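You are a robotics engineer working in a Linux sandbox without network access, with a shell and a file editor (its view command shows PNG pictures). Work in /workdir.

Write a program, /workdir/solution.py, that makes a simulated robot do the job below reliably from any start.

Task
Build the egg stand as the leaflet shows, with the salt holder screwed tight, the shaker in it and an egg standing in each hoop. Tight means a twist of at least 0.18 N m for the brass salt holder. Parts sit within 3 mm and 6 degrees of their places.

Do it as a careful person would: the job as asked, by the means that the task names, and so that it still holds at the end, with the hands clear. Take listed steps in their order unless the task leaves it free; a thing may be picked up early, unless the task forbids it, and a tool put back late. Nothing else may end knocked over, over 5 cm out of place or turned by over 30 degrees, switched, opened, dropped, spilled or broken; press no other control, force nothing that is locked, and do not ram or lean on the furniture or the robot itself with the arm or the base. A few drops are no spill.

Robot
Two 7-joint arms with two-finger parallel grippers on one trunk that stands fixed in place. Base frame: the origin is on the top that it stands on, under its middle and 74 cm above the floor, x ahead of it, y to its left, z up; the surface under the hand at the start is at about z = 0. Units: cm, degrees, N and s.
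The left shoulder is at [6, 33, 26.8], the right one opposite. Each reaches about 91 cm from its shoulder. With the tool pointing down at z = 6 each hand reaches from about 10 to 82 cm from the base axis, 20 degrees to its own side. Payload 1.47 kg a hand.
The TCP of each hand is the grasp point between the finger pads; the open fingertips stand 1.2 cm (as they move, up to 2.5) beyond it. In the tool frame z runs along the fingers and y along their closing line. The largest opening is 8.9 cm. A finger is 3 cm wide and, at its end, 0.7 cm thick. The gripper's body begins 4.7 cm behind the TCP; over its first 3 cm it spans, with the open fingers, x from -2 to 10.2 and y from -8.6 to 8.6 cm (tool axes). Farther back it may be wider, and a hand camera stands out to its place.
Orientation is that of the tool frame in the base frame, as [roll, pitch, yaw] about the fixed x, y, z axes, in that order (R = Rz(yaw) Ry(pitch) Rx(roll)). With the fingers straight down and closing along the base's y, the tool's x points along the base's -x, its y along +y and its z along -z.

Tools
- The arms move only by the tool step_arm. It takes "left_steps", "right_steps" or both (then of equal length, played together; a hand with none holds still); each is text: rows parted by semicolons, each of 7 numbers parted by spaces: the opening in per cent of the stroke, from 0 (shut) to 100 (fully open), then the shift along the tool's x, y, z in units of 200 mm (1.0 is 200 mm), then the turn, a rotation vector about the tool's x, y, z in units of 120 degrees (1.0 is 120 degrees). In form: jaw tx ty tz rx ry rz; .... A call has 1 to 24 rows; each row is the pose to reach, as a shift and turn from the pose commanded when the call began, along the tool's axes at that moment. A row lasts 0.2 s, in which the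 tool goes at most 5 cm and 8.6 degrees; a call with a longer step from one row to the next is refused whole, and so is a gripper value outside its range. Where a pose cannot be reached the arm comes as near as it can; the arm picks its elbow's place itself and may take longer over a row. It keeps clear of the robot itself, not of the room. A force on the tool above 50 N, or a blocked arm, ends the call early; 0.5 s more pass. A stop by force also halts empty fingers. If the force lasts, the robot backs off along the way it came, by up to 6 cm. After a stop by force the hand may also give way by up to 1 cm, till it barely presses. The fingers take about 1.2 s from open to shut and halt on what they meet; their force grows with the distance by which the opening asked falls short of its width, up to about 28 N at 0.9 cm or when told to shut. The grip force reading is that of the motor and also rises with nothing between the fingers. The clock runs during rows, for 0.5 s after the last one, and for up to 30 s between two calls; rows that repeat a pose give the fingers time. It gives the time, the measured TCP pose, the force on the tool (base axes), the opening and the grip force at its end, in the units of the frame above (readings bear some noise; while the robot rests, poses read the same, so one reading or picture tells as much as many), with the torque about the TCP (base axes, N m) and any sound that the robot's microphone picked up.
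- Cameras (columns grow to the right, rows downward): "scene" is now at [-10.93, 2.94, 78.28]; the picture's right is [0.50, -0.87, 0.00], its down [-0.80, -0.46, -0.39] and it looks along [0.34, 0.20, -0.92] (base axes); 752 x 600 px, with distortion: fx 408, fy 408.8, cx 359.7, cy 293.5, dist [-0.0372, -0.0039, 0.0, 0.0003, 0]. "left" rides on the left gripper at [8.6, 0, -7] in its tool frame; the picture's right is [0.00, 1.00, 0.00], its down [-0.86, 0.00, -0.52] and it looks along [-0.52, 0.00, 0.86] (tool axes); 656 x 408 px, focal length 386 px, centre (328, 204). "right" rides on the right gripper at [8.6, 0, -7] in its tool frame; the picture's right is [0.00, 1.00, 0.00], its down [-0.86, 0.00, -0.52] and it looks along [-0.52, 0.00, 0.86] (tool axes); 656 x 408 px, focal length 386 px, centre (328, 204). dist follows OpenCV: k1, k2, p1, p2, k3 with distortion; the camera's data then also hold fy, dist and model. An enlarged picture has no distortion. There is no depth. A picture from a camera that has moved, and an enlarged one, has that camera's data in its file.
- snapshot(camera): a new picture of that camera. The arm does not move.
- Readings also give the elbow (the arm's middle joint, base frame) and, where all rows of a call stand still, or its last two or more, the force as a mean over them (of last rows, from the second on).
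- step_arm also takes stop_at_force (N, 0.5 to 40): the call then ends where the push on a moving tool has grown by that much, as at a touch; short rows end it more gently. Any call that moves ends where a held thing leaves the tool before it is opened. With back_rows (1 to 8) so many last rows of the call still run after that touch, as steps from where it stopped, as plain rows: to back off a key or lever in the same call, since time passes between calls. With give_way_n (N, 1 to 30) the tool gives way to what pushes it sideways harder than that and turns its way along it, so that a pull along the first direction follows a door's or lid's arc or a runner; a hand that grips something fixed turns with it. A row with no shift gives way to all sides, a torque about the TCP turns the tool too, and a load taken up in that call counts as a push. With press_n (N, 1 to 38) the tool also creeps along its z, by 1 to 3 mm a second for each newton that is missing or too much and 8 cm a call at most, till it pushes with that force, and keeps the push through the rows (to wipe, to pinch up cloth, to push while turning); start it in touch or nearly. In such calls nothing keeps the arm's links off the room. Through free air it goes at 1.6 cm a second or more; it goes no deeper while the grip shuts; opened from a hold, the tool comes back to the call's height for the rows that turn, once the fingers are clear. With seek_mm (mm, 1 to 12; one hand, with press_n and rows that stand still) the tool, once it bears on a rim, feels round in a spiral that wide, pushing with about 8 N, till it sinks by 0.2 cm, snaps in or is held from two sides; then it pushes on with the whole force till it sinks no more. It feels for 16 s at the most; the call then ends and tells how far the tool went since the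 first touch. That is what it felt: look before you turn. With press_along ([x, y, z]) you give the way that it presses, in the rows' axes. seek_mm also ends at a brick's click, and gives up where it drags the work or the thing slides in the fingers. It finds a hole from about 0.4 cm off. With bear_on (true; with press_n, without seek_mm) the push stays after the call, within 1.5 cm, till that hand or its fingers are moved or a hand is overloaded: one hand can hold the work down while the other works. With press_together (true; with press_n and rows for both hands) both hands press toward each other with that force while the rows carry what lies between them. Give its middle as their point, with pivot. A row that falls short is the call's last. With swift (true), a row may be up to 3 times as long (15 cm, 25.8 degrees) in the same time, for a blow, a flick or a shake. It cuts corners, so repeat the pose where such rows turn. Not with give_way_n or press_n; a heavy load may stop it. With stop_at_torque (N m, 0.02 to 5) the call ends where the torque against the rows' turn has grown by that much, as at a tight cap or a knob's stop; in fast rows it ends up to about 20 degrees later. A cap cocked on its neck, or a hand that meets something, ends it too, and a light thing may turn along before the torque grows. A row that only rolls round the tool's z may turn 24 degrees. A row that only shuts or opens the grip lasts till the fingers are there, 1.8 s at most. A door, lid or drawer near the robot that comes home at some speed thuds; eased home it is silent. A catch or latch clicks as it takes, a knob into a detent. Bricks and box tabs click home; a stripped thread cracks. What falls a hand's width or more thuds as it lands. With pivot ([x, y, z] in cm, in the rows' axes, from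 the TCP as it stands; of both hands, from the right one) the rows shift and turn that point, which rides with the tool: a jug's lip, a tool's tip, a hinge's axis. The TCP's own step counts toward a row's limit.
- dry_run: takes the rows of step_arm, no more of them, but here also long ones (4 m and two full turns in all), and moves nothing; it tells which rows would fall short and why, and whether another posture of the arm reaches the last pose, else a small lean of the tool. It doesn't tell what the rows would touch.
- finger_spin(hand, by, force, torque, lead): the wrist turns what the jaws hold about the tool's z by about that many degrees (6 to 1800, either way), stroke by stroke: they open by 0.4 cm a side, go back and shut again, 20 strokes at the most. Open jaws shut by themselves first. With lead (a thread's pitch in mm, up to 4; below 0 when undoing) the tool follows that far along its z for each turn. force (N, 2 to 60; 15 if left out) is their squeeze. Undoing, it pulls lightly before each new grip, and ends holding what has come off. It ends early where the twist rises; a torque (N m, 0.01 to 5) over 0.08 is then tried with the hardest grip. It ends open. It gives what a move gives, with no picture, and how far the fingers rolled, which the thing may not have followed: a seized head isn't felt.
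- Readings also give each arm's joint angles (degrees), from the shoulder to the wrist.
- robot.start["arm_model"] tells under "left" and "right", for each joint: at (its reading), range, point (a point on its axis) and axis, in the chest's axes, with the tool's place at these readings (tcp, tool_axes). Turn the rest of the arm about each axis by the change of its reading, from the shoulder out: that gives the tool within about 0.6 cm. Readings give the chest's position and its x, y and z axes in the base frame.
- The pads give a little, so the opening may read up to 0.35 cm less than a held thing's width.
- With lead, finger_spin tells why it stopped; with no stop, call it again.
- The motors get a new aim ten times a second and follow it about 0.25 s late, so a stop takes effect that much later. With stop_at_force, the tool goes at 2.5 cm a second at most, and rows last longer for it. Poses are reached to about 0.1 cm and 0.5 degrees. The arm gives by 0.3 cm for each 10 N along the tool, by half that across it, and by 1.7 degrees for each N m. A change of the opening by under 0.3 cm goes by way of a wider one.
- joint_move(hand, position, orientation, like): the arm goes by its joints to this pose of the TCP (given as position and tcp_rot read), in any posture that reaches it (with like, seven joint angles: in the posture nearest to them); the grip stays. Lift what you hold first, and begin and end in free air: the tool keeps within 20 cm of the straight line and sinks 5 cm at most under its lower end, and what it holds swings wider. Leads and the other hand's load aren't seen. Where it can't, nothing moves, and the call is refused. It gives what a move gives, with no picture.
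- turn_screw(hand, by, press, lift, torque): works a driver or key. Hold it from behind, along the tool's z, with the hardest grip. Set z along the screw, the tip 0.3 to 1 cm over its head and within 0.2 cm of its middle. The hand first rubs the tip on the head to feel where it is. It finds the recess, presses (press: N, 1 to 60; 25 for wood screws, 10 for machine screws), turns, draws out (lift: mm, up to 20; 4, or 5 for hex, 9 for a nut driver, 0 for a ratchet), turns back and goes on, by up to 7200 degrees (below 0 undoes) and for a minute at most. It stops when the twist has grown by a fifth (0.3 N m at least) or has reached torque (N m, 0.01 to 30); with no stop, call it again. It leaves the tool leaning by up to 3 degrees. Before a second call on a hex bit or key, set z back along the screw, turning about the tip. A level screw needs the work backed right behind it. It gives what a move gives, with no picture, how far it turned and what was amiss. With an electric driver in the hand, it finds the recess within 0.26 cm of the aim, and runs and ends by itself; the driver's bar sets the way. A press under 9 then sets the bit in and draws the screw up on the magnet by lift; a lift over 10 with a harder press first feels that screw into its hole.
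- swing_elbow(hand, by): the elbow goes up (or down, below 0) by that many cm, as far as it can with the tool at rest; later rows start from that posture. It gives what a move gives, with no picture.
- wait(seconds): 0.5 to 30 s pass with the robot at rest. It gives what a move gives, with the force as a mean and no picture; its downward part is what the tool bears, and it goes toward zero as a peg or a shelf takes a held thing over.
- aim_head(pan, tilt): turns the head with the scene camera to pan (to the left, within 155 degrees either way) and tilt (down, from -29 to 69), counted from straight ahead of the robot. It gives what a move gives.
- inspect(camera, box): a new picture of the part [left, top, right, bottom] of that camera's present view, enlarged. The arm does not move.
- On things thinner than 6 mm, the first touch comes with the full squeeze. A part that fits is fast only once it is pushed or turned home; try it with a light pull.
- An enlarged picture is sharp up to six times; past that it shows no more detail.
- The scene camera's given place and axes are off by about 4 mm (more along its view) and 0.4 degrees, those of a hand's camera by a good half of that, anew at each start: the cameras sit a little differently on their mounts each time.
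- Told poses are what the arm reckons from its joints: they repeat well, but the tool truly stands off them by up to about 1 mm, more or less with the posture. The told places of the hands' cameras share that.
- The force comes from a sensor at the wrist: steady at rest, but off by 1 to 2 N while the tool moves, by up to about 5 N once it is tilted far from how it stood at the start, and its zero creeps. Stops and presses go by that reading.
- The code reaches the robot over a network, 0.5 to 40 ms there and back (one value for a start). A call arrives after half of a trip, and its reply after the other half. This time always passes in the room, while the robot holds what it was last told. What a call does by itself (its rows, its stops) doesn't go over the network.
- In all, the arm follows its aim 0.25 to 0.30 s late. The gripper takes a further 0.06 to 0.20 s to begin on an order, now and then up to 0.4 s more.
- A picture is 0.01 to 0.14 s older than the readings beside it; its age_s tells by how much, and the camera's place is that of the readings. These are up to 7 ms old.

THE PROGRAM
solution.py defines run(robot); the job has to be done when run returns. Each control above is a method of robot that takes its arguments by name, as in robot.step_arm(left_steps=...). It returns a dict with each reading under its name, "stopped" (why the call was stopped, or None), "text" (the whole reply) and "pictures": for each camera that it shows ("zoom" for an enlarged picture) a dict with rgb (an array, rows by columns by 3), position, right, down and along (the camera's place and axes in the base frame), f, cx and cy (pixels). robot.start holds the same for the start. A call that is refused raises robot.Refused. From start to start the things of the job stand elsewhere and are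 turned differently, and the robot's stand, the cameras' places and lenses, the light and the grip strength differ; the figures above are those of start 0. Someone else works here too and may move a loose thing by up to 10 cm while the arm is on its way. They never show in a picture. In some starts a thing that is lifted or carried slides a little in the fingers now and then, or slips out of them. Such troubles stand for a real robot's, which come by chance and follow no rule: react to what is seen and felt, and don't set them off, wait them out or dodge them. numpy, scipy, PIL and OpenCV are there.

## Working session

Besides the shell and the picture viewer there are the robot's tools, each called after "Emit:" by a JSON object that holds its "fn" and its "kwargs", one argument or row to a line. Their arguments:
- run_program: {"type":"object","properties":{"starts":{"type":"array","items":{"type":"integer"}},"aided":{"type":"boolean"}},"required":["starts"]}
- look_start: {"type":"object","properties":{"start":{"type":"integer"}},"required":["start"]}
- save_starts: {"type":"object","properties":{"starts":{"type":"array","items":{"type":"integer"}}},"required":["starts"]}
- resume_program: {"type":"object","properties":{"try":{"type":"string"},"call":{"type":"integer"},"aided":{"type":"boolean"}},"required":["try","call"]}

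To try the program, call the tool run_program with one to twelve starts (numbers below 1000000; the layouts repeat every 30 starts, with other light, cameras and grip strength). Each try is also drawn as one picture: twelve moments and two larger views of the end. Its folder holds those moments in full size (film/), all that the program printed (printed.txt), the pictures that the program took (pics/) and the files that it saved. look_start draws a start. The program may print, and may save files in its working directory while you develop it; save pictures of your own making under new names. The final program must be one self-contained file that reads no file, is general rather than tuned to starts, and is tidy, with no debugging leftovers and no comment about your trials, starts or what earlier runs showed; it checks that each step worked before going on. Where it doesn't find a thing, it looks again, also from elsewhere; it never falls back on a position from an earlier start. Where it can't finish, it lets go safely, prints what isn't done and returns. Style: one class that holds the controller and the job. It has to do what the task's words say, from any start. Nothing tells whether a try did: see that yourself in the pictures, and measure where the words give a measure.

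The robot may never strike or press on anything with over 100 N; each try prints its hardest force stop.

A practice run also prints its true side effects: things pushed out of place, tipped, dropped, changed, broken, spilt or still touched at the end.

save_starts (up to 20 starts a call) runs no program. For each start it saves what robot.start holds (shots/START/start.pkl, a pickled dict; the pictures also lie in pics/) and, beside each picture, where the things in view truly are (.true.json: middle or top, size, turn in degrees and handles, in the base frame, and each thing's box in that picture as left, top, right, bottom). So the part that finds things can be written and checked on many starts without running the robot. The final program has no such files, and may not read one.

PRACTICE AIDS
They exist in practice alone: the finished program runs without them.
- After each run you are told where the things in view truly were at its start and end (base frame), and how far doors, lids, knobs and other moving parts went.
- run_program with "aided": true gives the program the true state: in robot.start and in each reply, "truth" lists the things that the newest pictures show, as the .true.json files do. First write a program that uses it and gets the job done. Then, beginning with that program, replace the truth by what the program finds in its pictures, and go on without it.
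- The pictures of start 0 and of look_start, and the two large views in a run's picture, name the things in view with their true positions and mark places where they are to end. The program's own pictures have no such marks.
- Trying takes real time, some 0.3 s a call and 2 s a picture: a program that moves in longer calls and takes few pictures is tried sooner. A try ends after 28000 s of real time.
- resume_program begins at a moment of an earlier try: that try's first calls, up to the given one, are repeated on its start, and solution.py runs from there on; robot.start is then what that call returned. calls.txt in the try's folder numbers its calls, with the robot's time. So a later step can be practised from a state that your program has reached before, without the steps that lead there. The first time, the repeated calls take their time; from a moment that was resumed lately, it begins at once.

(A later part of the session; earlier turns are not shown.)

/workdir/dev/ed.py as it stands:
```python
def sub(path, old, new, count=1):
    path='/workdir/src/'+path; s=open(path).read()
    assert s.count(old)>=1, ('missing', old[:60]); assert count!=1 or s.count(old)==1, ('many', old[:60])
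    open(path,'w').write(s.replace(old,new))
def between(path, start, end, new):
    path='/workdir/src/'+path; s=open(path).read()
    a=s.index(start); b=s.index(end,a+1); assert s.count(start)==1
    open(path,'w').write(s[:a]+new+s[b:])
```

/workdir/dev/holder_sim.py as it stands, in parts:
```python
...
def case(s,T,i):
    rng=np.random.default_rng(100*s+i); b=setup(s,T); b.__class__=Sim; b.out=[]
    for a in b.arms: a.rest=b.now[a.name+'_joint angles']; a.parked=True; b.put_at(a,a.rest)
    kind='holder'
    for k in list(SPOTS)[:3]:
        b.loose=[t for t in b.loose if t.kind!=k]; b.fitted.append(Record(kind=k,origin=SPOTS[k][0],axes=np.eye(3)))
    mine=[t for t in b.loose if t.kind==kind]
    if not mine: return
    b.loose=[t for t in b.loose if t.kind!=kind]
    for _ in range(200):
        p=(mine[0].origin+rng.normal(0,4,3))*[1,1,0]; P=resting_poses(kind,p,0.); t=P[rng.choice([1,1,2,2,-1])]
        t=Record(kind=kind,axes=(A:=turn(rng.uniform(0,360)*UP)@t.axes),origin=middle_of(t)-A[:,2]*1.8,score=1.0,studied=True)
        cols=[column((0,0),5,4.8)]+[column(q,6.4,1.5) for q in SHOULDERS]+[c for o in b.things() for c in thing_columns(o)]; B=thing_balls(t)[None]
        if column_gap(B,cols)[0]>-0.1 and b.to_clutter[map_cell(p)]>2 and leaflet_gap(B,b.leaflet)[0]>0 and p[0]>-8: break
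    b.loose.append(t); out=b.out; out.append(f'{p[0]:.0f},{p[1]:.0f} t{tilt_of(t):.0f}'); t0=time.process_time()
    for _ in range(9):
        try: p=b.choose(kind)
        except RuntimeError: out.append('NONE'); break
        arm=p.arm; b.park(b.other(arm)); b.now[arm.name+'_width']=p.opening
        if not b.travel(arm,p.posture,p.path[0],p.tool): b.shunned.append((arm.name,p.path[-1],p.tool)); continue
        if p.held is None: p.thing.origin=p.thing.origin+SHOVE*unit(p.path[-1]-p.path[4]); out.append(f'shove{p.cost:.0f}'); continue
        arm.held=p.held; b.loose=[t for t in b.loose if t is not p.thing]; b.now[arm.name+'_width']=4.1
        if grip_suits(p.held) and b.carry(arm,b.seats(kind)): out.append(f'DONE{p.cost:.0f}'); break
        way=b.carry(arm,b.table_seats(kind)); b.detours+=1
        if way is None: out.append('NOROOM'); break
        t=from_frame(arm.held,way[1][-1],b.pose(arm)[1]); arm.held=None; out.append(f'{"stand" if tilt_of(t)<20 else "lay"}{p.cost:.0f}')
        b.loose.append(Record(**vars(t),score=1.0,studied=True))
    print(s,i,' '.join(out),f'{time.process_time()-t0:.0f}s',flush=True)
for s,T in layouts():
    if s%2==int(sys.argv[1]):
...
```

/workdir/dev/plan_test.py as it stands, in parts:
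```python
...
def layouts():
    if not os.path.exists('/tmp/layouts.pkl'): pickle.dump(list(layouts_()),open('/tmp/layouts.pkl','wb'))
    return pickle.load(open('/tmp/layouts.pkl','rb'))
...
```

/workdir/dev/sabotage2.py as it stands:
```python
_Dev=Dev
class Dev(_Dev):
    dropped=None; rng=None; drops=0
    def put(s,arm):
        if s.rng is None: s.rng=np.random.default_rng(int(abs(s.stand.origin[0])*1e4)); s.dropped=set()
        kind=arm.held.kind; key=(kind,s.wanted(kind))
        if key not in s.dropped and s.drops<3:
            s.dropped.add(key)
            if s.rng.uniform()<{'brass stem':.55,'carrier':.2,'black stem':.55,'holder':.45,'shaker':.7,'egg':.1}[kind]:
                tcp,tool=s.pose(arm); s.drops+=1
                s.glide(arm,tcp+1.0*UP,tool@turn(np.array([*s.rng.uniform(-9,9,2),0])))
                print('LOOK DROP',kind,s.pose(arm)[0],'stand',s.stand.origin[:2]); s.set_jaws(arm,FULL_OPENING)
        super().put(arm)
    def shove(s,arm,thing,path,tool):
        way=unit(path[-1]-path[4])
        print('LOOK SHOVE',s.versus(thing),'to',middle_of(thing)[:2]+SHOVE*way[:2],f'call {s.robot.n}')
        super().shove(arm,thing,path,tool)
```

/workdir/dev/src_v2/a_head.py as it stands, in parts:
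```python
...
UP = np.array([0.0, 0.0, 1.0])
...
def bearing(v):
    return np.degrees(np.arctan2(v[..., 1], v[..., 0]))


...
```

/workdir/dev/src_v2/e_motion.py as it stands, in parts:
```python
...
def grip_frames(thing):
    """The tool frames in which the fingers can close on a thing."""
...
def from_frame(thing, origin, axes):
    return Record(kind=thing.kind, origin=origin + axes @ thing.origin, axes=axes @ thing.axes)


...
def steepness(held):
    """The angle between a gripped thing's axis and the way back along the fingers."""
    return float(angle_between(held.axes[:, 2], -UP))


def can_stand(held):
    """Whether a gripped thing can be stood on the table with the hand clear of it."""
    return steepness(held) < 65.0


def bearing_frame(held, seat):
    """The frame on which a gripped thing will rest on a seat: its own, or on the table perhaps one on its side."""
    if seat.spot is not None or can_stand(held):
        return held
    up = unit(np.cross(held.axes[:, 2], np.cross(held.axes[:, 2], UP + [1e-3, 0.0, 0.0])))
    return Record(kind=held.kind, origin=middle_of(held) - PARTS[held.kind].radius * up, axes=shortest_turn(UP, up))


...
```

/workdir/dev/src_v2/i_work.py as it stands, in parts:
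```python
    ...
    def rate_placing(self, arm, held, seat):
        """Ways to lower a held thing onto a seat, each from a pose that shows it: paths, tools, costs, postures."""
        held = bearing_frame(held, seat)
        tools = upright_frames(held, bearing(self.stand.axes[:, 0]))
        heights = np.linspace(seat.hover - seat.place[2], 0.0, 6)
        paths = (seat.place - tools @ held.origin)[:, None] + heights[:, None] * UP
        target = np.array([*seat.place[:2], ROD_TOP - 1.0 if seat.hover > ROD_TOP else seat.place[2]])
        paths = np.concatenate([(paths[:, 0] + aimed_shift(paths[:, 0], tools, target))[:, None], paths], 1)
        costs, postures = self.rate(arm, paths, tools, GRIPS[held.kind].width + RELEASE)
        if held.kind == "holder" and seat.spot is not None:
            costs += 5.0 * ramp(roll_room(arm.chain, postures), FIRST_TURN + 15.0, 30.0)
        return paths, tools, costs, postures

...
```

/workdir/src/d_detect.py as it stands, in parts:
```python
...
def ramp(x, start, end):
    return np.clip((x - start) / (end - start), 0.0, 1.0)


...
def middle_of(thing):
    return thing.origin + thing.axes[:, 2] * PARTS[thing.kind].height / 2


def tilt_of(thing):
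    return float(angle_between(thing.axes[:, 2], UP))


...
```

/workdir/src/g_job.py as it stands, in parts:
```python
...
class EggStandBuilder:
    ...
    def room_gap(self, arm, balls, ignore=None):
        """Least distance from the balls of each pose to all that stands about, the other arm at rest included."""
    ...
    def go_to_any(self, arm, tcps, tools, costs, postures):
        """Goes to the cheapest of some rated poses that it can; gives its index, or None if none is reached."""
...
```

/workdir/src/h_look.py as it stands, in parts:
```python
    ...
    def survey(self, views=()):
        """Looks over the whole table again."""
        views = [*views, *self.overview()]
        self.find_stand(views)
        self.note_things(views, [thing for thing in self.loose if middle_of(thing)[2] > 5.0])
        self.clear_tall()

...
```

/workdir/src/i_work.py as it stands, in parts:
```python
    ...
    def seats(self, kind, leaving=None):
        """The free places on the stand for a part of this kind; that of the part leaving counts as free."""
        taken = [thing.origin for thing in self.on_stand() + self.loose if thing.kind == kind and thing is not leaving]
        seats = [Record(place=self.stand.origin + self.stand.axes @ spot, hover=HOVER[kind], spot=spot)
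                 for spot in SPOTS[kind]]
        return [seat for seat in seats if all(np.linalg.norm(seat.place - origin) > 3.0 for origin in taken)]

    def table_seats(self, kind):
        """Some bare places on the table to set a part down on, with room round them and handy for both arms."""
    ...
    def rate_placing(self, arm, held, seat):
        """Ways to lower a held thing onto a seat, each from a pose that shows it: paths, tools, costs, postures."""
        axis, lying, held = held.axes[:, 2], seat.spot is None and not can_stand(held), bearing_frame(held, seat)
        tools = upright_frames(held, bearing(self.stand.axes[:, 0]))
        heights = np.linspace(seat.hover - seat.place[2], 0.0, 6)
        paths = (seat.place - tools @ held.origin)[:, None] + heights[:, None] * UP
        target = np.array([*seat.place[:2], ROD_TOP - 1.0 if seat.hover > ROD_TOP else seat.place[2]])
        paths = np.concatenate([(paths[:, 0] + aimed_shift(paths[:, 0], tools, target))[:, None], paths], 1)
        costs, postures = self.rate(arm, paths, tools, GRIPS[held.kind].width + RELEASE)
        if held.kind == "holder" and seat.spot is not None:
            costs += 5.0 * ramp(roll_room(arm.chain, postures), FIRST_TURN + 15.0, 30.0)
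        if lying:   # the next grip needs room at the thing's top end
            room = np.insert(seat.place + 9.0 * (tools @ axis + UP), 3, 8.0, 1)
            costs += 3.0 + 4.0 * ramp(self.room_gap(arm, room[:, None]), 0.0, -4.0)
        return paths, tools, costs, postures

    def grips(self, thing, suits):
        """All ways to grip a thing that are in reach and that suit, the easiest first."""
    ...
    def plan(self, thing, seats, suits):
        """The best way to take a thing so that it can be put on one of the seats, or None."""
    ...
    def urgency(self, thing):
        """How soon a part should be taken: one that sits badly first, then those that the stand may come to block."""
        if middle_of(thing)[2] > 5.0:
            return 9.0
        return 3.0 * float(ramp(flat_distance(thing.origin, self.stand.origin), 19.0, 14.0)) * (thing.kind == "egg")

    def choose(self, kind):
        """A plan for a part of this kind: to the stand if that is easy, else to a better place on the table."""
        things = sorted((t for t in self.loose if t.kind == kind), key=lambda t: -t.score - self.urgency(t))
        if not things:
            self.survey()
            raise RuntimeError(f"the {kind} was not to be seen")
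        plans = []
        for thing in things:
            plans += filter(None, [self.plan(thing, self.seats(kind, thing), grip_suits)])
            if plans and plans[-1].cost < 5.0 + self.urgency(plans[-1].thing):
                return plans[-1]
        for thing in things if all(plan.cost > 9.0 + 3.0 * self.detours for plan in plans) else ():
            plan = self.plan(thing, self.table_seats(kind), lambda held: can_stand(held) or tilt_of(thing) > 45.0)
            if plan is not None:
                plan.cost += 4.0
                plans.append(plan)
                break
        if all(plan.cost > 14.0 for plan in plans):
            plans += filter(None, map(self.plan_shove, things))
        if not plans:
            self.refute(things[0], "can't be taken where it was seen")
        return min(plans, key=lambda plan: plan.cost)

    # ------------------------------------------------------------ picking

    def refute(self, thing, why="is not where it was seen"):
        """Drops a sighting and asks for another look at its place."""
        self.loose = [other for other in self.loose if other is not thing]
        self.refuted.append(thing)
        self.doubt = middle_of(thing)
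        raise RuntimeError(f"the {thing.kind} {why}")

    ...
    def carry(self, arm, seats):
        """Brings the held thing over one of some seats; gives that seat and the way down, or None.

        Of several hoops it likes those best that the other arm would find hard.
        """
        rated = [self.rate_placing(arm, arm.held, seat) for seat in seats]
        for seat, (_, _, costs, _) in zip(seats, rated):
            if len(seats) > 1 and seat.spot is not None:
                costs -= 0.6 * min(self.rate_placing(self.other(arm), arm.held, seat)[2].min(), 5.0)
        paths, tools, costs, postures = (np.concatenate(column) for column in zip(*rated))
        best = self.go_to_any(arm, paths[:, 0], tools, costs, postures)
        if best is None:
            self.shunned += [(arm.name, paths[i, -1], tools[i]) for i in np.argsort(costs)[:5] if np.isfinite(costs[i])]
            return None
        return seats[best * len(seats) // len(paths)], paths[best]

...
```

```bash
cd /workdir; python3 - <<'E'
exec(open('dev/ed.py').read())
sub('i_work.py','''        if lying:   # the next grip needs room at the thing's top end
            room = np.insert(seat.place + 9.0 * (tools @ axis + UP), 3, 8.0, 1)
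            costs += 3.0 + 4.0 * ramp(self.room_gap(arm, room[:, None]), 0.0, -4.0)
''','''        if lying:   # The next grip comes from the thing's top end: best from the left or right, and with room there.
            room = np.insert(seat.place + 9.0 * (tools @ axis + UP), 3, 8.0, 1)
            costs += 2.5 + 4.0 * (tools[:, 0] @ axis) ** 2 + 4.0 * ramp(self.room_gap(arm, room[:, None]), 0.0, -4.0)
''')
E
(timeout 500 python3 dev/holder_sim.py 0 3 > /tmp/h0.txt 2>&1 &) ; timeout 500 python3 dev/holder_sim.py 1 3 > /tmp/h1.txt 2>&1; sleep 25; cat /tmp/h0.txt /tmp/h1.txt | grep "lay.*lay\|NO\|shove.*shove" ; cat /tmp/h0.txt /tmp/h1.txt | grep -c DONE;  cat /tmp/h0.txt /tmp/h1.txt | wc -l
```

```text
14 0 9,-16 t180 lay12 lay10 lay9 lay9 lay9 lay9 lay9 lay9 lay9 39s
22 1 12,-18 t90 lay10 lay10 lay10 lay10 lay10 lay10 lay10 lay10 lay10 30s
22 2 13,-26 t90 shove14 lay11 lay10 lay10 lay10 lay10 lay10 lay10 lay10 32s
1 2 17,33 t90 shove21 shove13 lay10 stand7 DONE2 10s
3 0 15,-16 t180 lay12 lay10 lay9 lay9 lay9 lay9 lay9 lay9 lay9 37s
5 0 27,-23 t90 lay9 lay8 lay8 lay8 lay8 lay8 lay8 lay8 lay8 26s
7 0 19,15 t90 lay10 lay8 lay8 lay8 lay8 lay8 lay8 lay8 lay8 32s
7 1 22,12 t90 lay10 lay9 lay9 lay9 lay9 lay9 lay9 lay9 lay9 37s
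7 2 16,11 t90 lay11 lay9 lay9 lay9 lay9 lay9 lay9 lay9 lay9 38s
15 2 33,-27 t90 lay10 lay10 stand9 DONE2 12s
19 2 4,-9 t56 noway noway shove11 noway noway noway noway lay10 lay8 89s
72
81
```

```bash
cd /workdir; python3 - <<'E'
import sys
src=open('dev/holder_sim.py').read().split("for s,T in layouts")[0].replace("        b.loose.append(Record(**vars(t),score=1.0,studied=True))","        b.loose.append(Record(**vars(t),score=1.0,studied=True)); t=b.loose[-1]; G=b.grips(t,can_stand); g=b.plan(t,b.table_seats(kind),can_stand); out.append(f'[{middle_of(t).round(2)} ax {bearing(t.axes[:,2]):.0f} tilt {tilt_of(t):.2f} grips {[(o.arm.name[0],round(steepness(o.held)),round(o.cost,1)) for o in G][:6]} frames {len(grip_frames(t))} up {g and round(g.cost+4,1)}]')").replace('range(9)','range(1)')
exec(src)
for s,T in layouts():
    for a,i in((14,0),(22,1),(5,0),(7,2),(7,0),(3,0)):
        if s==a: case(s,T,i)
E
```

```text
3 0 15,-16 t180 lay12 [[19.75  8.5   2.05] ax 105 tilt 90.00 grips [] frames 14 up None] 5s
5 0 27,-23 t90 lay9 [[ 30.   -24.25   2.05] ax -89 tilt 90.00 grips [('r', 45, np.float64(5.2)), ('r', 60, np.float64(5.5)), ('r', 60, np.float64(5.8)), ('r', 30, np.float64(6.1)), ('r', 45, np.float64(6.7)), ('r', 60, np.float64(7.0))] frames 14 up 10.2] 4s
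7 2 16,11 t90 lay11 [[30.   18.    2.05] ax 99 tilt 90.00 grips [('l', 60, np.float64(6.5)), ('l', 45, np.float64(6.6)), ('l', 60, np.float64(7.1)), ('l', 60, np.float64(8.0)), ('l', 45, np.float64(8.1)), ('l', 60, np.float64(8.6))] frames 14 up 11.7] 6s
7 0 19,15 t90 lay10 [[30.   18.    2.05] ax 84 tilt 90.00 grips [('l', 45, np.float64(5.0)), ('l', 60, np.float64(5.0)), ('l', 60, np.float64(5.6)), ('l', 45, np.float64(6.5)), ('l', 60, np.float64(6.5)), ('l', 60, np.float64(7.1))] frames 14 up 10.0] 4s
14 0 9,-16 t180 lay12 [[19.25 11.    2.05] ax 94 tilt 90.00 grips [] frames 14 up None] 3s
22 1 12,-18 t90 lay10 [[ 30.   -32.5    2.05] ax -100 tilt 90.00 grips [('r', 45, np.float64(5.2)), ('r', 60, np.float64(5.4)), ('r', 60, np.float64(5.7)), ('r', 30, np.float64(5.8)), ('r', 45, np.float64(6.7)), ('r', 60, np.float64(6.9))] frames 14 up 10.2] 3s
```

```bash
cd /workdir; python3 - <<'E'
exec(open('dev/ed.py').read())
sub('i_work.py','''        if lying:   # The next grip comes from the thing's top end: best from the left or right, and with room there.
            room = np.insert(seat.place + 9.0 * (tools @ axis + UP), 3, 8.0, 1)
            costs += 2.5 + 4.0 * (tools[:, 0] @ axis) ** 2 + 4.0 * ramp(self.room_gap(arm, room[:, None]), 0.0, -4.0)
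''','')
sub('i_work.py','''        axis, lying, held = held.axes[:, 2], seat.spot is None and not can_stand(held), bearing_frame(held, seat)
''','''        held = bearing_frame(held, seat)
''')
between('i_work.py','    def choose(self, kind):','    # ------------------------------------------------------------ picking','''    def plan_detour(self, things, suits, cost):
        """A way to set one of some things down at a better place on the table, as a list of one plan or none."""
        for thing in things:
            plan = self.plan(thing, self.table_seats(thing.kind), suits)
            if plan is not None:
                plan.cost += cost
                return [plan]
        return []

    def choose(self, kind):
        """A plan for a part of this kind: to the stand if that is easy, else to stand, lay or push it elsewhere."""
        things = sorted((t for t in self.loose if t.kind == kind), key=lambda t: -t.score - self.urgency(t))
        if not things:
            self.survey()
            raise RuntimeError(f"the {kind} was not to be seen")
        plans = []
        for thing in things:
            plans += filter(None, [self.plan(thing, self.seats(kind, thing), grip_suits)])
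            if plans and plans[-1].cost < 5.0 + self.urgency(plans[-1].thing):
                return plans[-1]
        if all(plan.cost > 9.0 + 3.0 * self.detours for plan in plans):
            plans += self.plan_detour(things, can_stand, 4.0)
        if all(plan.cost > 14.0 + 3.0 * self.detours for plan in plans):
            plans += self.plan_detour(things, lambda held: not can_stand(held), 5.0)
        if all(plan.cost > 14.0 + 3.0 * self.detours for plan in plans):
            plans += filter(None, map(self.plan_shove, things))
        if not plans:
            self.refute(things[0], "can't be taken where it was seen")
        return min(plans, key=lambda plan: plan.cost)

''')
sub('i_work.py','''        Of several hoops it likes those best that the other arm would find hard.
''','''        Of several hoops it likes those best that the other arm would find hard. A thing that has to be laid on
        its side is laid so that a hand can stand it up from there.
''')
sub('i_work.py','''        best = self.go_to_any(arm, paths[:, 0], tools, costs, postures)
        if best is None:
            self.shunned +=''','''        for i in np.flatnonzero(np.isfinite(costs)) if seats[0].spot is None and not can_stand(arm.held) else ():
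            grips = self.grips(from_frame(arm.held, paths[i, -1], tools[i]), can_stand)
            costs[i] += grips[0].cost if grips else 12.0
        best = self.go_to_any(arm, paths[:, 0], tools, costs, postures)
        if best is None:
            self.shunned +=''')
E
(timeout 560 python3 dev/holder_sim.py 0 3 > /tmp/h0.txt 2>&1 &) ; timeout 550 python3 dev/holder_sim.py 1 3 > /tmp/h1.txt 2>&1; sleep 15; cat /tmp/h0.txt /tmp/h1.txt | grep "lay\|NO\|shove\|rror" ; cat /tmp/h0.txt /tmp/h1.txt | grep -c DONE;  cat /tmp/h0.txt /tmp/h1.txt | wc -l
```

```text
0 0 10,-13 t90 lay8 stand8 DONE3 9s
0 1 11,-9 t180 lay9 lay8 stand8 DONE3 17s
4 0 14,-14 t90 lay8 stand7 DONE4 8s
6 0 14,0 t180 lay9 stand7 DONE1 6s
8 2 20,-19 t180 lay9 stand7 DONE6 8s
10 0 17,1 t90 lay8 stand7 DONE1 7s
14 0 9,-16 t180 lay9 stand7 DONE1 6s
16 0 3,-21 t90 shove11 stand7 DONE1 7s
18 0 7,-24 t180 lay10 stand8 DONE5 10s
20 2 17,-15 t90 lay7 stand7 DONE2 14s
22 0 12,-13 t90 lay9 stand8 DONE1 9s
22 1 12,-18 t90 lay9 stand8 DONE1 10s
22 2 13,-26 t90 shove14 lay8 stand7 DONE1 12s
24 2 24,-7 t180 lay9 stand7 DONE2 8s
26 0 10,-18 t90 lay9 stand7 DONE1 9s
26 1 17,-15 t180 lay9 stand7 DONE1 6s
26 2 20,-16 t90 lay7 stand7 DONE1 10s
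28 0 8,-9 t90 lay9 stand7 DONE4 8s
28 1 3,-9 t90 noway lay14 stand8 DONE1 19s
28 2 4,-10 t180 lay9 stand7 DONE1 5s
1 1 11,16 t90 lay9 stand7 DONE2 7s
1 2 17,33 t90 shove21 lay12 stand7 DONE1 11s
3 0 15,-16 t180 lay9 stand9 DONE1 8s
5 0 27,-23 t90 lay7 stand7 DONE4 10s
7 0 19,15 t90 lay7 stand7 DONE4 10s
7 1 22,12 t90 lay7 stand7 DONE4 10s
7 2 16,11 t90 lay7 stand7 DONE1 9s
9 0 3,-24 t90 shove14 noway noway stand9 DONE3 24s
9 1 4,-24 t90 shove16 lay8 stand8 DONE3 21s
11 0 20,17 t56 shove12 stand6 DONE4 7s
11 1 23,8 t180 lay9 stand8 DONE1 7s
11 2 24,18 t180 lay9 stand8 DONE1 8s
13 0 13,2 t90 lay9 stand7 DONE1 8s
13 2 14,11 t180 lay9 stand7 DONE1 6s
15 2 33,-27 t90 lay8 stand7 DONE2 8s
19 2 4,-9 t56 noway noway shove11 noway noway noway noway stand10 DONE1 70s
23 0 9,-9 t56 lay8 stand7 DONE1 8s
23 2 13,-20 t56 lay8 stand7 DONE1 9s
25 0 23,-14 t180 lay9 stand8 DONE1 6s
25 1 21,-6 t180 lay10 stand8 DONE1 6s
81
81
```

```bash
cd /workdir; cat src/*.py dev/log.py dev/sabotage2.py > solution.py; python3 -c "import solution"; awk 'length>120' src/*.py
```

```text
(no output)
```

Emit:
{"fn": "run_program", "kwargs": {
  "starts": [171,176,180,185,187,189,192,194,197,198],
  "aided": true
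}}

```text
start 171: the program ran to its end; ended at 923 s after 512 calls; force stops 0; side effects: none; picture: runs/031_start171/film.png
truly, at the start (base frame, cm): egg stand foot middle [42.2, -15.4, 6.5], turned 175.0 degrees; short brass stem middle [29.1, -12.7, 1.7], turned 114.0 degrees; egg carrier middle [37.2, -35.4, 0.9], turned 57.0 degrees; long black stem middle [29.1, -20.0, 2.3], turned 138.0 degrees; blue salt shaker middle [29.2, -2.4, 3.2], turned 174.0 degrees; boiled egg middle [17.4, 0.9, 2.9], turned 169.0 degrees; boiled egg middle [20.5, -10.3, 2.9], turned -47.0 degrees; boiled egg middle [46.9, -2.7, 2.9], turned -16.0 degrees; boiled egg middle [35.2, -0.8, 2.9], turned 8.0 degrees; boiled egg middle [52.9, 15.2, 2.9], turned 24.0 degrees; boiled egg middle [14.4, 12.3, 2.9], turned -11.0 degrees; pulp egg flat middle [32.0, 13.0, 0.9], turned -90.0 degrees; egg stand leaflet middle [61.9, -13.0, 13.3], turned -90.0 degrees; yellow scrap tray middle [43.0, -56.0, 1.3], turned -90.0 degrees
truly, at the end (base frame, cm): egg stand foot middle [42.2, -15.4, 6.5], turned 175.0 degrees; short brass stem middle [42.2, -15.3, 3.9], turned 158.0 degrees; egg carrier middle [42.2, -15.3, 6.5], turned 52.0 degrees; long black stem middle [42.3, -15.4, 9.7], turned 135.0 degrees; blue salt shaker middle [42.3, -15.4, 16.8], turned 1.0 degrees; boiled egg middle [48.4, -16.2, 7.7], turned 152.0 degrees; boiled egg middle [39.9, -9.6, 7.7], turned -168.0 degrees; boiled egg middle [38.4, -20.2, 7.7], turned -60.0 degrees; boiled egg middle [36.1, -14.5, 7.7], turned -111.0 degrees; boiled egg middle [46.1, -10.4, 7.7], turned -114.0 degrees; boiled egg middle [44.6, -21.1, 7.7], turned 0.0 degrees; brass salt holder middle [42.2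, -15.4, 13.8], turned -73.0 degrees; peg board middle [26.0, -88.5, 1.0], turned -90.0 degrees; new red seal middle [25.0, -59.0, 0.4], turned -90.0 degrees; worn brown seal middle [33.0, -59.0, 0.4], turned -90.0 degrees
Setback: the carrier slipped out of the fingers.
Setback: the holder slipped out of the fingers.
Setback: the shaker slipped out of the fingers.
The egg stand is built.

start 176: the program ran to its end; ended at 1005 s after 541 calls; force stops 0; side effects: none; picture: runs/031_start176/film.png
truly, at the start (base frame, cm): egg stand foot middle [39.2, 4.1, 6.5], turned -177.0 degrees; short brass stem middle [9.2, 3.6, 1.7], turned -59.0 degrees; egg carrier middle [34.3, -16.8, 0.9], turned -54.0 degrees; long black stem middle [20.8, 4.5, 2.3], turned -151.0 degrees; blue salt shaker middle [22.4, -0.8, 3.2], turned 103.0 degrees; boiled egg middle [25.3, 19.7, 2.9], turned -65.0 degrees; boiled egg middle [47.5, 43.0, 2.9], turned -53.0 degrees; boiled egg middle [22.2, 10.9, 2.9], turned 77.0 degrees; boiled egg middle [31.5, 33.5, 3.2], turned 52.0 degrees; boiled egg middle [42.4, 15.9, 2.9], turned 20.0 degrees; boiled egg middle [11.0, 11.9, 2.9], turned 65.0 degrees; brass salt holder middle [12.9, -18.6, 1.8], turned 127.0 degrees; egg stand leaflet middle [61.9, 7.0, 13.3], turned -90.0 degrees; pulp egg flat middle [28.1, 34.3, 0.9], turned -95.0 degrees
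truly, at the end (base frame, cm): egg stand foot middle [39.2, 4.1, 6.5], turned -177.0 degrees; short brass stem middle [39.2, 4.1, 3.9], turned -98.0 degrees; egg carrier middle [39.3, 4.1, 6.5], turned -15.0 degrees; long black stem middle [39.2, 4.1, 9.7], turned 127.0 degrees; blue salt shaker middle [39.2, 4.0, 16.8], turned 40.0 degrees; boiled egg middle [43.7, 8.4, 7.7], turned 108.0 degrees; boiled egg middle [34.9, -0.3, 7.7], turned -107.0 degrees; boiled egg middle [33.3, 5.7, 7.7], turned 82.0 degrees; boiled egg middle [40.8, -2.0, 7.7], turned 6.0 degrees; boiled egg middle [45.3, 2.4, 7.7], turned 16.0 degrees; boiled egg middle [37.7, 10.1, 7.7], turned 170.0 degrees; brass salt holder middle [39.2, 4.1, 13.8], turned 119.0 degrees; peg board middle [26.0, -68.5, 1.0], turned -90.0 degrees
Setback: the carrier slipped out of the fingers.
Setback: the black stem slipped out of the fingers.
Setback: the holder slipped out of the fingers.
Setback: the shaker slipped out of the fingers.
The egg stand is built.

start 180: the program ran to its end; ended at 651 s after 377 calls; force stops 0; side effects: none; picture: runs/031_start180/film.png
truly, at the start (base frame, cm): egg stand foot middle [24.3, 9.6, 6.5], turned -88.0 degrees; short brass stem middle [12.3, 9.5, 1.7], turned -12.0 degrees; egg carrier middle [24.4, -9.0, 0.9], turned 178.0 degrees; long black stem middle [6.5, 10.5, 2.3], turned -70.0 degrees; blue salt shaker middle [11.2, -2.1, 3.2], turned -179.0 degrees; boiled egg middle [20.5, 20.8, 2.9], turned 166.0 degrees; boiled egg middle [-1.3, 18.8, 2.9], turned 107.0 degrees; boiled egg middle [10.5, 19.4, 2.9], turned 129.0 degrees; brass salt holder middle [9.8, -12.1, 1.8], turned -61.0 degrees; egg stand leaflet middle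 [48.7, 18.8, 13.3], turned -91.0 degrees; pulp egg flat middle [22.0, 38.0, 0.9], turned -90.0 degrees
truly, at the end (base frame, cm): egg stand foot middle [24.3, 9.6, 6.5], turned -88.0 degrees; short brass stem middle [24.3, 9.6, 3.9], turned -37.0 degrees; egg carrier middle [24.3, 9.6, 6.5], turned 172.0 degrees; long black stem middle [8.1, 3.3, 1.1], turned 102.0 degrees; blue salt shaker middle [11.2, -2.1, 3.2], turned -179.0 degrees; boiled egg middle [20.5, 20.8, 2.9], turned 166.0 degrees; boiled egg middle [24.6, 50.9, 2.9], turned -1.0 degrees; boiled egg middle [-1.3, 18.8, 2.9], turned 107.0 degrees; boiled egg middle [10.5, 19.4, 2.9], turned 129.0 degrees; boiled egg middle [10.6, 52.2, 2.9], turned -107.0 degrees; boiled egg middle [7.2, 44.8, 2.9], turned -36.0 degrees; brass salt holder middle [9.8, -12.1, 1.8], turned -61.0 degrees; pulp egg flat middle [22.0, 38.0, 0.9], turned -90.0 degrees; egg stand leaflet middle [48.7, 18.8, 13.3], turned -91.0 degrees
Setback: the brass stem slipped out of the fingers.
Setback: the black stem slipped out of the fingers.
Setback: the black stem slipped out of the fingers.
Setback: the black stem is not where it was seen.
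Setback: the black stem is not where it was seen.
Setback: the right arm finds no way out.
Setback: the right arm finds no way out.
Setback: the right arm finds no way out.
Setback: the right arm finds no way out.
Setback: the right arm finds no way out.
Setback: the right arm finds no way out.
Setback: the right arm finds no way out.
Giving up: the black stem could not be fitted.
Setback: the right arm finds no way out.
Not fitted: 1 x black stem, 1 x holder, 1 x shaker, 6 x egg.

start 185: the program ran to its end; ended at 1012 s after 535 calls; force stops 0; side effects: none; picture: runs/031_start185/film.png
truly, at the start (base frame, cm): egg stand foot middle [34.1, -5.7, 6.5], turned 166.0 degrees; short brass stem middle [8.8, -20.9, 1.7], turned -7.0 degrees; egg carrier middle [40.3, -26.0, 0.9], turned 80.0 degrees; long black stem middle [17.5, 3.4, 2.3], turned 66.0 degrees; blue salt shaker middle [40.3, 11.1, 3.2], turned 62.0 degrees; boiled egg middle [57.8, 40.8, 2.2], turned -52.0 degrees; boiled egg middle [17.0, -4.9, 2.9], turned 155.0 degrees; boiled egg middle [32.6, 34.9, 2.9], turned 0.0 degrees; boiled egg middle [5.0, 16.6, 2.9], turned -164.0 degrees; boiled egg middle [47.4, 4.5, 2.9], turned 131.0 degrees; boiled egg middle [23.2, 10.6, 2.9], turned -19.0 degrees; brass salt holder middle [24.3, -19.6, 1.8], turned -176.0 degrees; egg stand leaflet middle [61.9, -3.0, 13.3], turned -90.0 degrees; pulp egg flat middle [33.2, 22.8, 0.9], turned -95.0 degrees; yellow scrap tray middle [43.0, -46.0, 1.3], turned -90.0 degrees; worn brown seal middle [33.0, -49.0, 0.4], turned -90.0 degrees
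truly, at the end (base frame, cm): egg stand foot middle [34.1, -5.7, 6.5], turned 165.0 degrees; short brass stem middle [34.0, -5.7, 3.9], turned 36.0 degrees; egg carrier middle [34.1, -5.7, 6.5], turned 29.0 degrees; long black stem middle [34.0, -5.7, 9.7], turned 49.0 degrees; blue salt shaker middle [34.1, -5.6, 16.8], turned -14.0 degrees; boiled egg middle [39.4, -8.9, 7.7], turned 146.0 degrees; boiled egg middle [34.0, -11.9, 7.7], turned 137.0 degrees; boiled egg middle [28.7, -2.5, 7.7], turned -166.0 degrees; boiled egg middle [34.1, 0.5, 7.7], turned -4.0 degrees; boiled egg middle [28.7, -8.7, 7.7], turned 113.0 degrees; boiled egg middle [39.5, -2.6, 7.7], turned -179.0 degrees; brass salt holder middle [34.1, -5.7, 13.8], turned 177.0 degrees; peg board middle [26.0, -78.5, 1.0], turned -90.0 degrees
Setback: the fingers did not close on the brass stem.
Setback: the brass stem slipped out of the fingers.
Setback: the shaker slipped out of the fingers.
Setback: the egg is not where it was seen.
The egg stand is built.

start 187: the program ran to its end; ended at 1155 s after 651 calls; force stops 0; side effects: none; picture: runs/031_start187/film.png
truly, at the start (base frame, cm): egg stand foot middle [31.8, 0.0, 6.5], turned 114.0 degrees; short brass stem middle [26.9, 14.5, 1.7], turned 71.0 degrees; egg carrier middle [31.6, -20.0, 0.9], turned -8.0 degrees; long black stem middle [18.4, -15.8, 2.3], turned -45.0 degrees; blue salt shaker middle [46.0, 4.3, 3.2], turned -62.0 degrees; boiled egg middle [43.5, 20.2, 2.9], turned -33.0 degrees; boiled egg middle [35.7, 34.0, 3.0], turned 4.0 degrees; boiled egg middle [31.3, 48.4, 2.9], turned 86.0 degrees; boiled egg middle [16.4, 32.1, 2.9], turned 33.0 degrees; boiled egg middle [45.7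, 43.9, 2.9], turned -91.0 degrees; boiled egg middle [47.8, 31.8, 2.9], turned -76.0 degrees; brass salt holder middle [19.4, 14.9, 1.8], turned -175.0 degrees; yellow scrap tray middle [43.0, -36.0, 1.3], turned -90.0 degrees; pulp egg flat middle [32.1, 33.1, 0.9], turned -90.0 degrees; worn brown seal middle [33.0, -39.0, 0.4], turned -90.0 degrees; beer tap leaflet middle [61.9, -71.0, 13.3], turned -90.0 degrees
truly, at the end (base frame, cm): egg stand foot middle [31.7, -0.1, 6.5], turned 113.0 degrees; short brass stem middle [31.8, -0.1, 3.9], turned 21.0 degrees; egg carrier middle [31.7, -0.1, 6.5], turned -24.0 degrees; long black stem middle [31.8, -0.1, 9.7], turned -166.0 degrees; blue salt shaker middle [31.8, -0.1, 16.8], turned -149.0 degrees; boiled egg middle [31.1, 6.0, 7.7], turned 17.0 degrees; boiled egg middle [36.7, 3.5, 7.7], turned -116.0 degrees; boiled egg middle [32.4, -6.3, 7.7], turned -17.0 degrees; boiled egg middle [26.1, 2.4, 7.7], turned 157.0 degrees; boiled egg middle [26.7, -3.8, 7.7], turned -158.0 degrees; boiled egg middle [37.4, -2.6, 7.7], turned 16.0 degrees; brass salt holder middle [31.7, -0.1, 13.8], turned 108.0 degrees; peg board middle [26.0, -68.5, 1.0], turned -90.0 degrees
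Setback: the black stem slipped out of the fingers.
Setback: the stand does not show where it was.
Setback: the black stem does not go down.
Setback: the black stem does not go down.
Setback: the holder slipped out of the fingers.
Setback: the shaker slipped out of the fingers.
The egg stand is built.

start 189: the program ran to its end; ended at 899 s after 477 calls; force stops 0; side effects: none; picture: runs/031_start189/film.png
truly, at the start (base frame, cm): egg stand foot middle [28.8, 13.9, 6.5], turned -18.0 degrees; short brass stem middle [6.9, -3.3, 1.7], turned -9.0 degrees; egg carrier middle [25.4, -16.4, 0.9], turned -90.0 degrees; long black stem middle [27.4, -3.9, 2.3], turned 63.0 degrees; blue salt shaker middle [20.6, 0.7, 3.2], turned 75.0 degrees; boiled egg middle [25.8, 31.6, 3.2], turned -149.0 degrees; boiled egg middle [1.9, 19.7, 2.9], turned 148.0 degrees; boiled egg middle [14.5, 14.3, 2.9], turned 92.0 degrees; boiled egg middle [41.1, 37.3, 2.9], turned 57.0 degrees; boiled egg middle [9.0, 3.0, 2.9], turned 45.0 degrees; brass salt holder middle [7.8, -21.0, 1.8], turned 127.0 degrees; egg stand leaflet middle [49.8, 8.8, 13.3], turned -91.0 degrees; pulp egg flat middle [23.1, 31.8, 0.9], turned -95.0 degrees
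truly, at the end (base frame, cm): egg stand foot middle [28.8, 14.0, 6.5], turned -19.0 degrees; short brass stem middle [28.8, 14.0, 3.9], turned -23.0 degrees; egg carrier middle [28.7, 14.0, 6.5], turned -69.0 degrees; long black stem middle [28.7, 14.0, 9.7], turned 122.0 degrees; blue salt shaker middle [28.8, 14.1, 16.8], turned -147.0 degrees; boiled egg middle [24.8, 9.2, 7.7], turned -103.0 degrees; boiled egg middle [31.0, 8.2, 7.7], turned 143.0 degrees; boiled egg middle [26.5, 19.8, 7.7], turned -92.0 degrees; boiled egg middle [32.6, 18.9, 7.7], turned 21.0 degrees; boiled egg middle [34.8, 13.1, 7.7], turned 20.0 degrees; boiled egg middle [22.6, 15.0, 7.7], turned -136.0 degrees; brass salt holder middle [28.8, 14.0, 13.8], turned 152.0 degrees; peg board middle [16.0, -68.5, 1.0], turned -90.0 degrees; beer tap leaflet middle [51.9, -71.0, 13.3], turned -90.0 degrees
Setback: the fingers did not close on the holder.
Setback: the shaker slipped out of the fingers.
Setback: the stand does not show where it was.
Setback: the egg slipped out of the fingers.
The egg stand is built.

start 192: the program ran to its end; ended at 861 s after 470 calls; force stops 0; side effects: none; picture: runs/031_start192/film.png
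truly, at the start (base frame, cm): egg stand foot middle [36.6, -12.0, 6.5], turned -83.0 degrees; short brass stem middle [23.6, -2.9, 1.7], turned 19.0 degrees; egg carrier middle [39.7, -38.9, 0.9], turned -167.0 degrees; long black stem middle [25.7, -11.2, 2.3], turned 161.0 degrees; blue salt shaker middle [29.9, -0.9, 3.2], turned -25.0 degrees; boiled egg middle [51.8, 14.6, 2.9], turned 111.0 degrees; boiled egg middle [33.8, 25.5, 2.9], turned 59.0 degrees; boiled egg middle [7.4, 14.4, 2.9], turned 180.0 degrees; boiled egg middle [24.2, -19.8, 2.9], turned -174.0 degrees; boiled egg middle [44.0, -0.5, 2.9], turned 173.0 degrees; boiled egg middle [13.3, 0.5, 2.9], turned 8.0 degrees; brass salt holder middle [36.7, -24.9, 1.8], turned -165.0 degrees; egg stand leaflet middle [61.9, -13.0, 13.3], turned -90.0 degrees; pulp egg flat middle [32.0, 13.0, 0.9], turned -90.0 degrees; yellow scrap tray middle [43.0, -56.0, 1.3], turned -90.0 degrees
truly, at the end (base frame, cm): egg stand foot middle [36.5, -12.0, 6.5], turned -84.0 degrees; short brass stem middle [36.5, -12.1, 3.9], turned -84.0 degrees; egg carrier middle [36.5, -12.0, 6.5], turned -129.0 degrees; long black stem middle [36.5, -12.0, 9.7], turned 154.0 degrees; blue salt shaker middle [36.5, -12.0, 16.8], turned 5.0 degrees; boiled egg middle [38.8, -17.8, 7.7], turned -43.0 degrees; boiled egg middle [40.4, -7.2, 7.7], turned -155.0 degrees; boiled egg middle [42.7, -12.9, 7.7], turned 132.0 degrees; boiled egg middle [30.4, -11.1, 7.7], turned 151.0 degrees; boiled egg middle [32.6, -16.8, 7.7], turned 143.0 degrees; boiled egg middle [34.3, -6.2, 7.7], turned 73.0 degrees; brass salt holder middle [36.5, -12.0, 13.8], turned 42.0 degrees; peg board middle [26.0, -88.5, 1.0], turned -90.0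 degrees; new red seal middle [25.0, -59.0, 0.4], turned -90.0 degrees; worn brown seal middle [33.0, -59.0, 0.4], turned -90.0 degrees
Setback: the brass stem slipped out of the fingers.
Setback: the carrier slipped out of the fingers.
Setback: the holder slipped out of the fingers.
The egg stand is built.

start 194: the program ran to its end; ended at 867 s after 472 calls; force stops 0; side effects: none; picture: runs/031_start194/film.png
truly, at the start (base frame, cm): egg stand foot middle [37.7, 7.0, 6.5], turned 19.0 degrees; short brass stem middle [19.7, 19.8, 1.7], turned -92.0 degrees; egg carrier middle [36.6, -16.9, 0.9], turned -78.0 degrees; long black stem middle [10.2, 22.4, 2.3], turned -92.0 degrees; blue salt shaker middle [34.2, 21.7, 3.2], turned 23.0 degrees; boiled egg middle [15.8, -6.3, 2.9], turned -150.0 degrees; boiled egg middle [40.8, 46.0, 2.9], turned -76.0 degrees; boiled egg middle [35.8, 36.2, 3.5], turned 120.0 degrees; boiled egg middle [25.4, 1.6, 2.9], turned -180.0 degrees; brass salt holder middle [13.3, -15.1, 1.8], turned 50.0 degrees; egg stand leaflet middle [61.0, 13.0, 13.3], turned -88.0 degrees; pulp egg flat middle [35.8, 32.8, 0.9], turned -89.0 degrees
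truly, at the end (base frame, cm): egg stand foot middle [37.7, 7.0, 6.5], turned 19.0 degrees; short brass stem middle [37.7, 7.0, 3.9], turned -98.0 degrees; egg carrier middle [37.8, 6.9, 6.5], turned 8.0 degrees; long black stem middle [37.8, 6.9, 9.7], turned -149.0 degrees; blue salt shaker middle [37.7, 6.9, 16.8], turned -135.0 degrees; boiled egg middle [43.9, 7.7, 7.7], turned -82.0 degrees; boiled egg middle [40.1, 12.6, 7.7], turned -113.0 degrees; boiled egg middle [41.6, 2.0, 7.7], turned -149.0 degrees; boiled egg middle [31.6, 6.1, 7.7], turned 76.0 degrees; boiled egg middle [35.4, 1.2, 7.7], turned 51.0 degrees; boiled egg middle [34.0, 11.8, 7.7], turned -8.0 degrees; brass salt holder middle [37.7, 7.0, 13.8], turned 103.0 degrees; peg board middle [26.0, -68.5, 1.0], turned -90.0 degrees
solution.py:2070: RuntimeWarning: invalid value encountered in arcsin
  print('CARRY',r and r[0].place,'table' if seats[0].spot is None else '',f'tilt {np.degrees(np.arcsin(tool[2,0])):.0f} yaw {bearing(tool[:,1])-90:.0f} call {s.robot.n}'); return r
Setback: the brass stem slipped out of the fingers.
Setback: the carrier does not go down.
Setback: the shaker slipped out of the fingers.
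The egg stand is built.

start 197: the program ran to its end; ended at 964 s after 518 calls; force stops 0; side effects: none; picture: runs/031_start197/film.png
truly, at the start (base frame, cm): egg stand foot middle [38.9, 27.8, 6.5], turned 126.0 degrees; egg carrier middle [39.4, 3.7, 0.9], turned 97.0 degrees; long black stem middle [18.3, 6.2, 2.3], turned -9.0 degrees; blue salt shaker middle [16.9, 12.4, 3.2], turned -142.0 degrees; boiled egg middle [44.6, 64.2, 2.9], turned 106.0 degrees; boiled egg middle [15.2, 23.2, 2.9], turned -73.0 degrees; boiled egg middle [47.5, 55.2, 2.9], turned -23.0 degrees; boiled egg middle [46.9, 46.2, 2.9], turned 54.0 degrees; brass salt holder middle [21.7, -5.0, 1.8], turned 4.0 degrees; pulp egg flat middle [32.0, 53.0, 0.9], turned -90.0 degrees; yellow scrap tray middle [43.0, -16.0, 1.3], turned -90.0 degrees; egg stand leaflet middle [61.9, 27.0, 13.3], turned -90.0 degrees; worn brown seal middle [33.0, -19.0, 0.4], turned -90.0 degrees; new red seal middle [25.0, -19.0, 0.4], turned -90.0 degrees
truly, at the end (base frame, cm): egg stand foot middle [38.9, 27.8, 6.5], turned 126.0 degrees; short brass stem middle [38.8, 27.8, 3.9], turned -97.0 degrees; egg carrier middle [38.9, 27.8, 6.5], turned -172.0 degrees; long black stem middle [38.8, 27.8, 9.7], turned 54.0 degrees; blue salt shaker middle [38.8, 27.7, 16.8], turned 25.0 degrees; boiled egg middle [35.0, 32.7, 7.7], turned 56.0 degrees; boiled egg middle [41.2, 33.5, 7.7], turned 98.0 degrees; boiled egg middle [42.7, 22.9, 7.7], turned 25.0 degrees; boiled egg middle [32.7, 26.9, 7.7], turned -161.0 degrees; boiled egg middle [36.5, 22.1, 7.7], turned -66.0 degrees; boiled egg middle [45.0, 28.7, 7.7], turned -21.0 degrees; brass salt holder middle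 [38.9, 27.8, 13.8], turned 26.0 degrees; clear globe middle [23.0, -91.0, 4.6], turned -90.0 degrees
Setback: the brass stem slipped out of the fingers.
Setback: the carrier slipped out of the fingers.
Setback: the shaker slipped out of the fingers.
The egg stand is built.

start 198: the program ran to its end; ended at 1090 s after 541 calls; force stops 0; side effects: none; picture: runs/031_start198/film.png
truly, at the start (base frame, cm): egg stand foot middle [39.3, -1.6, 6.5], turned 5.0 degrees; short brass stem middle [10.8, -6.2, 1.7], turned 108.0 degrees; egg carrier middle [35.7, -25.6, 0.9], turned 160.0 degrees; long black stem middle [15.2, -19.6, 2.3], turned -25.0 degrees; blue salt shaker middle [36.3, 9.9, 3.2], turned -175.0 degrees; boiled egg middle [48.9, 33.7, 2.9], turned -11.0 degrees; boiled egg middle [28.2, 33.9, 2.9], turned -31.0 degrees; boiled egg middle [27.2, -6.4, 2.9], turned -61.0 degrees; boiled egg middle [25.7, 9.9, 2.2], turned 3.0 degrees; egg stand leaflet middle [61.9, -3.0, 13.3], turned -90.0 degrees; pulp egg flat middle [32.7, 21.7, 0.9], turned -89.0 degrees; yellow scrap tray middle [43.0, -46.0, 1.3], turned -90.0 degrees
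truly, at the end (base frame, cm): egg stand foot middle [39.2, -1.5, 6.5], turned 6.0 degrees; short brass stem middle [39.2, -1.5, 3.9], turned 144.0 degrees; egg carrier middle [39.3, -1.5, 6.5], turned 143.0 degrees; long black stem middle [39.3, -1.5, 9.7], turned 60.0 degrees; blue salt shaker middle [33.9, 5.4, 1.6], turned 151.0 degrees; boiled egg middle [48.9, 33.7, 2.9], turned -11.0 degrees; boiled egg middle [28.2, 33.9, 2.9], turned -31.0 degrees; boiled egg middle [27.2, -6.4, 2.9], turned -61.0 degrees; boiled egg middle [14.8, 18.2, 2.9], turned 67.0 degrees; boiled egg middle [25.7, 9.9, 2.2], turned 3.0 degrees; brass salt holder middle [39.2, -1.5, 13.8], turned 175.0 degrees; peg board middle [26.0, -78.5, 1.0], turned -90.0 degrees
Setback: the black stem slipped out of the fingers.
Setback: the shaker slipped out of the fingers.
Setback: the shaker can't be taken where it was seen.
Setback: the shaker can't be taken where it was seen.
Setback: the shaker can't be taken where it was seen.
Setback: the shaker was not to be seen.
Setback: the shaker can't be taken where it was seen.
Setback: the shaker can't be taken where it was seen.
Setback: the shaker was not to be seen.
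Setback: the shaker can't be taken where it was seen.
Setback: the shaker is not where it was seen.
Setback: the shaker was not to be seen.
Giving up: the shaker could not be fitted.
Not fitted: 1 x shaker, 6 x egg.
```

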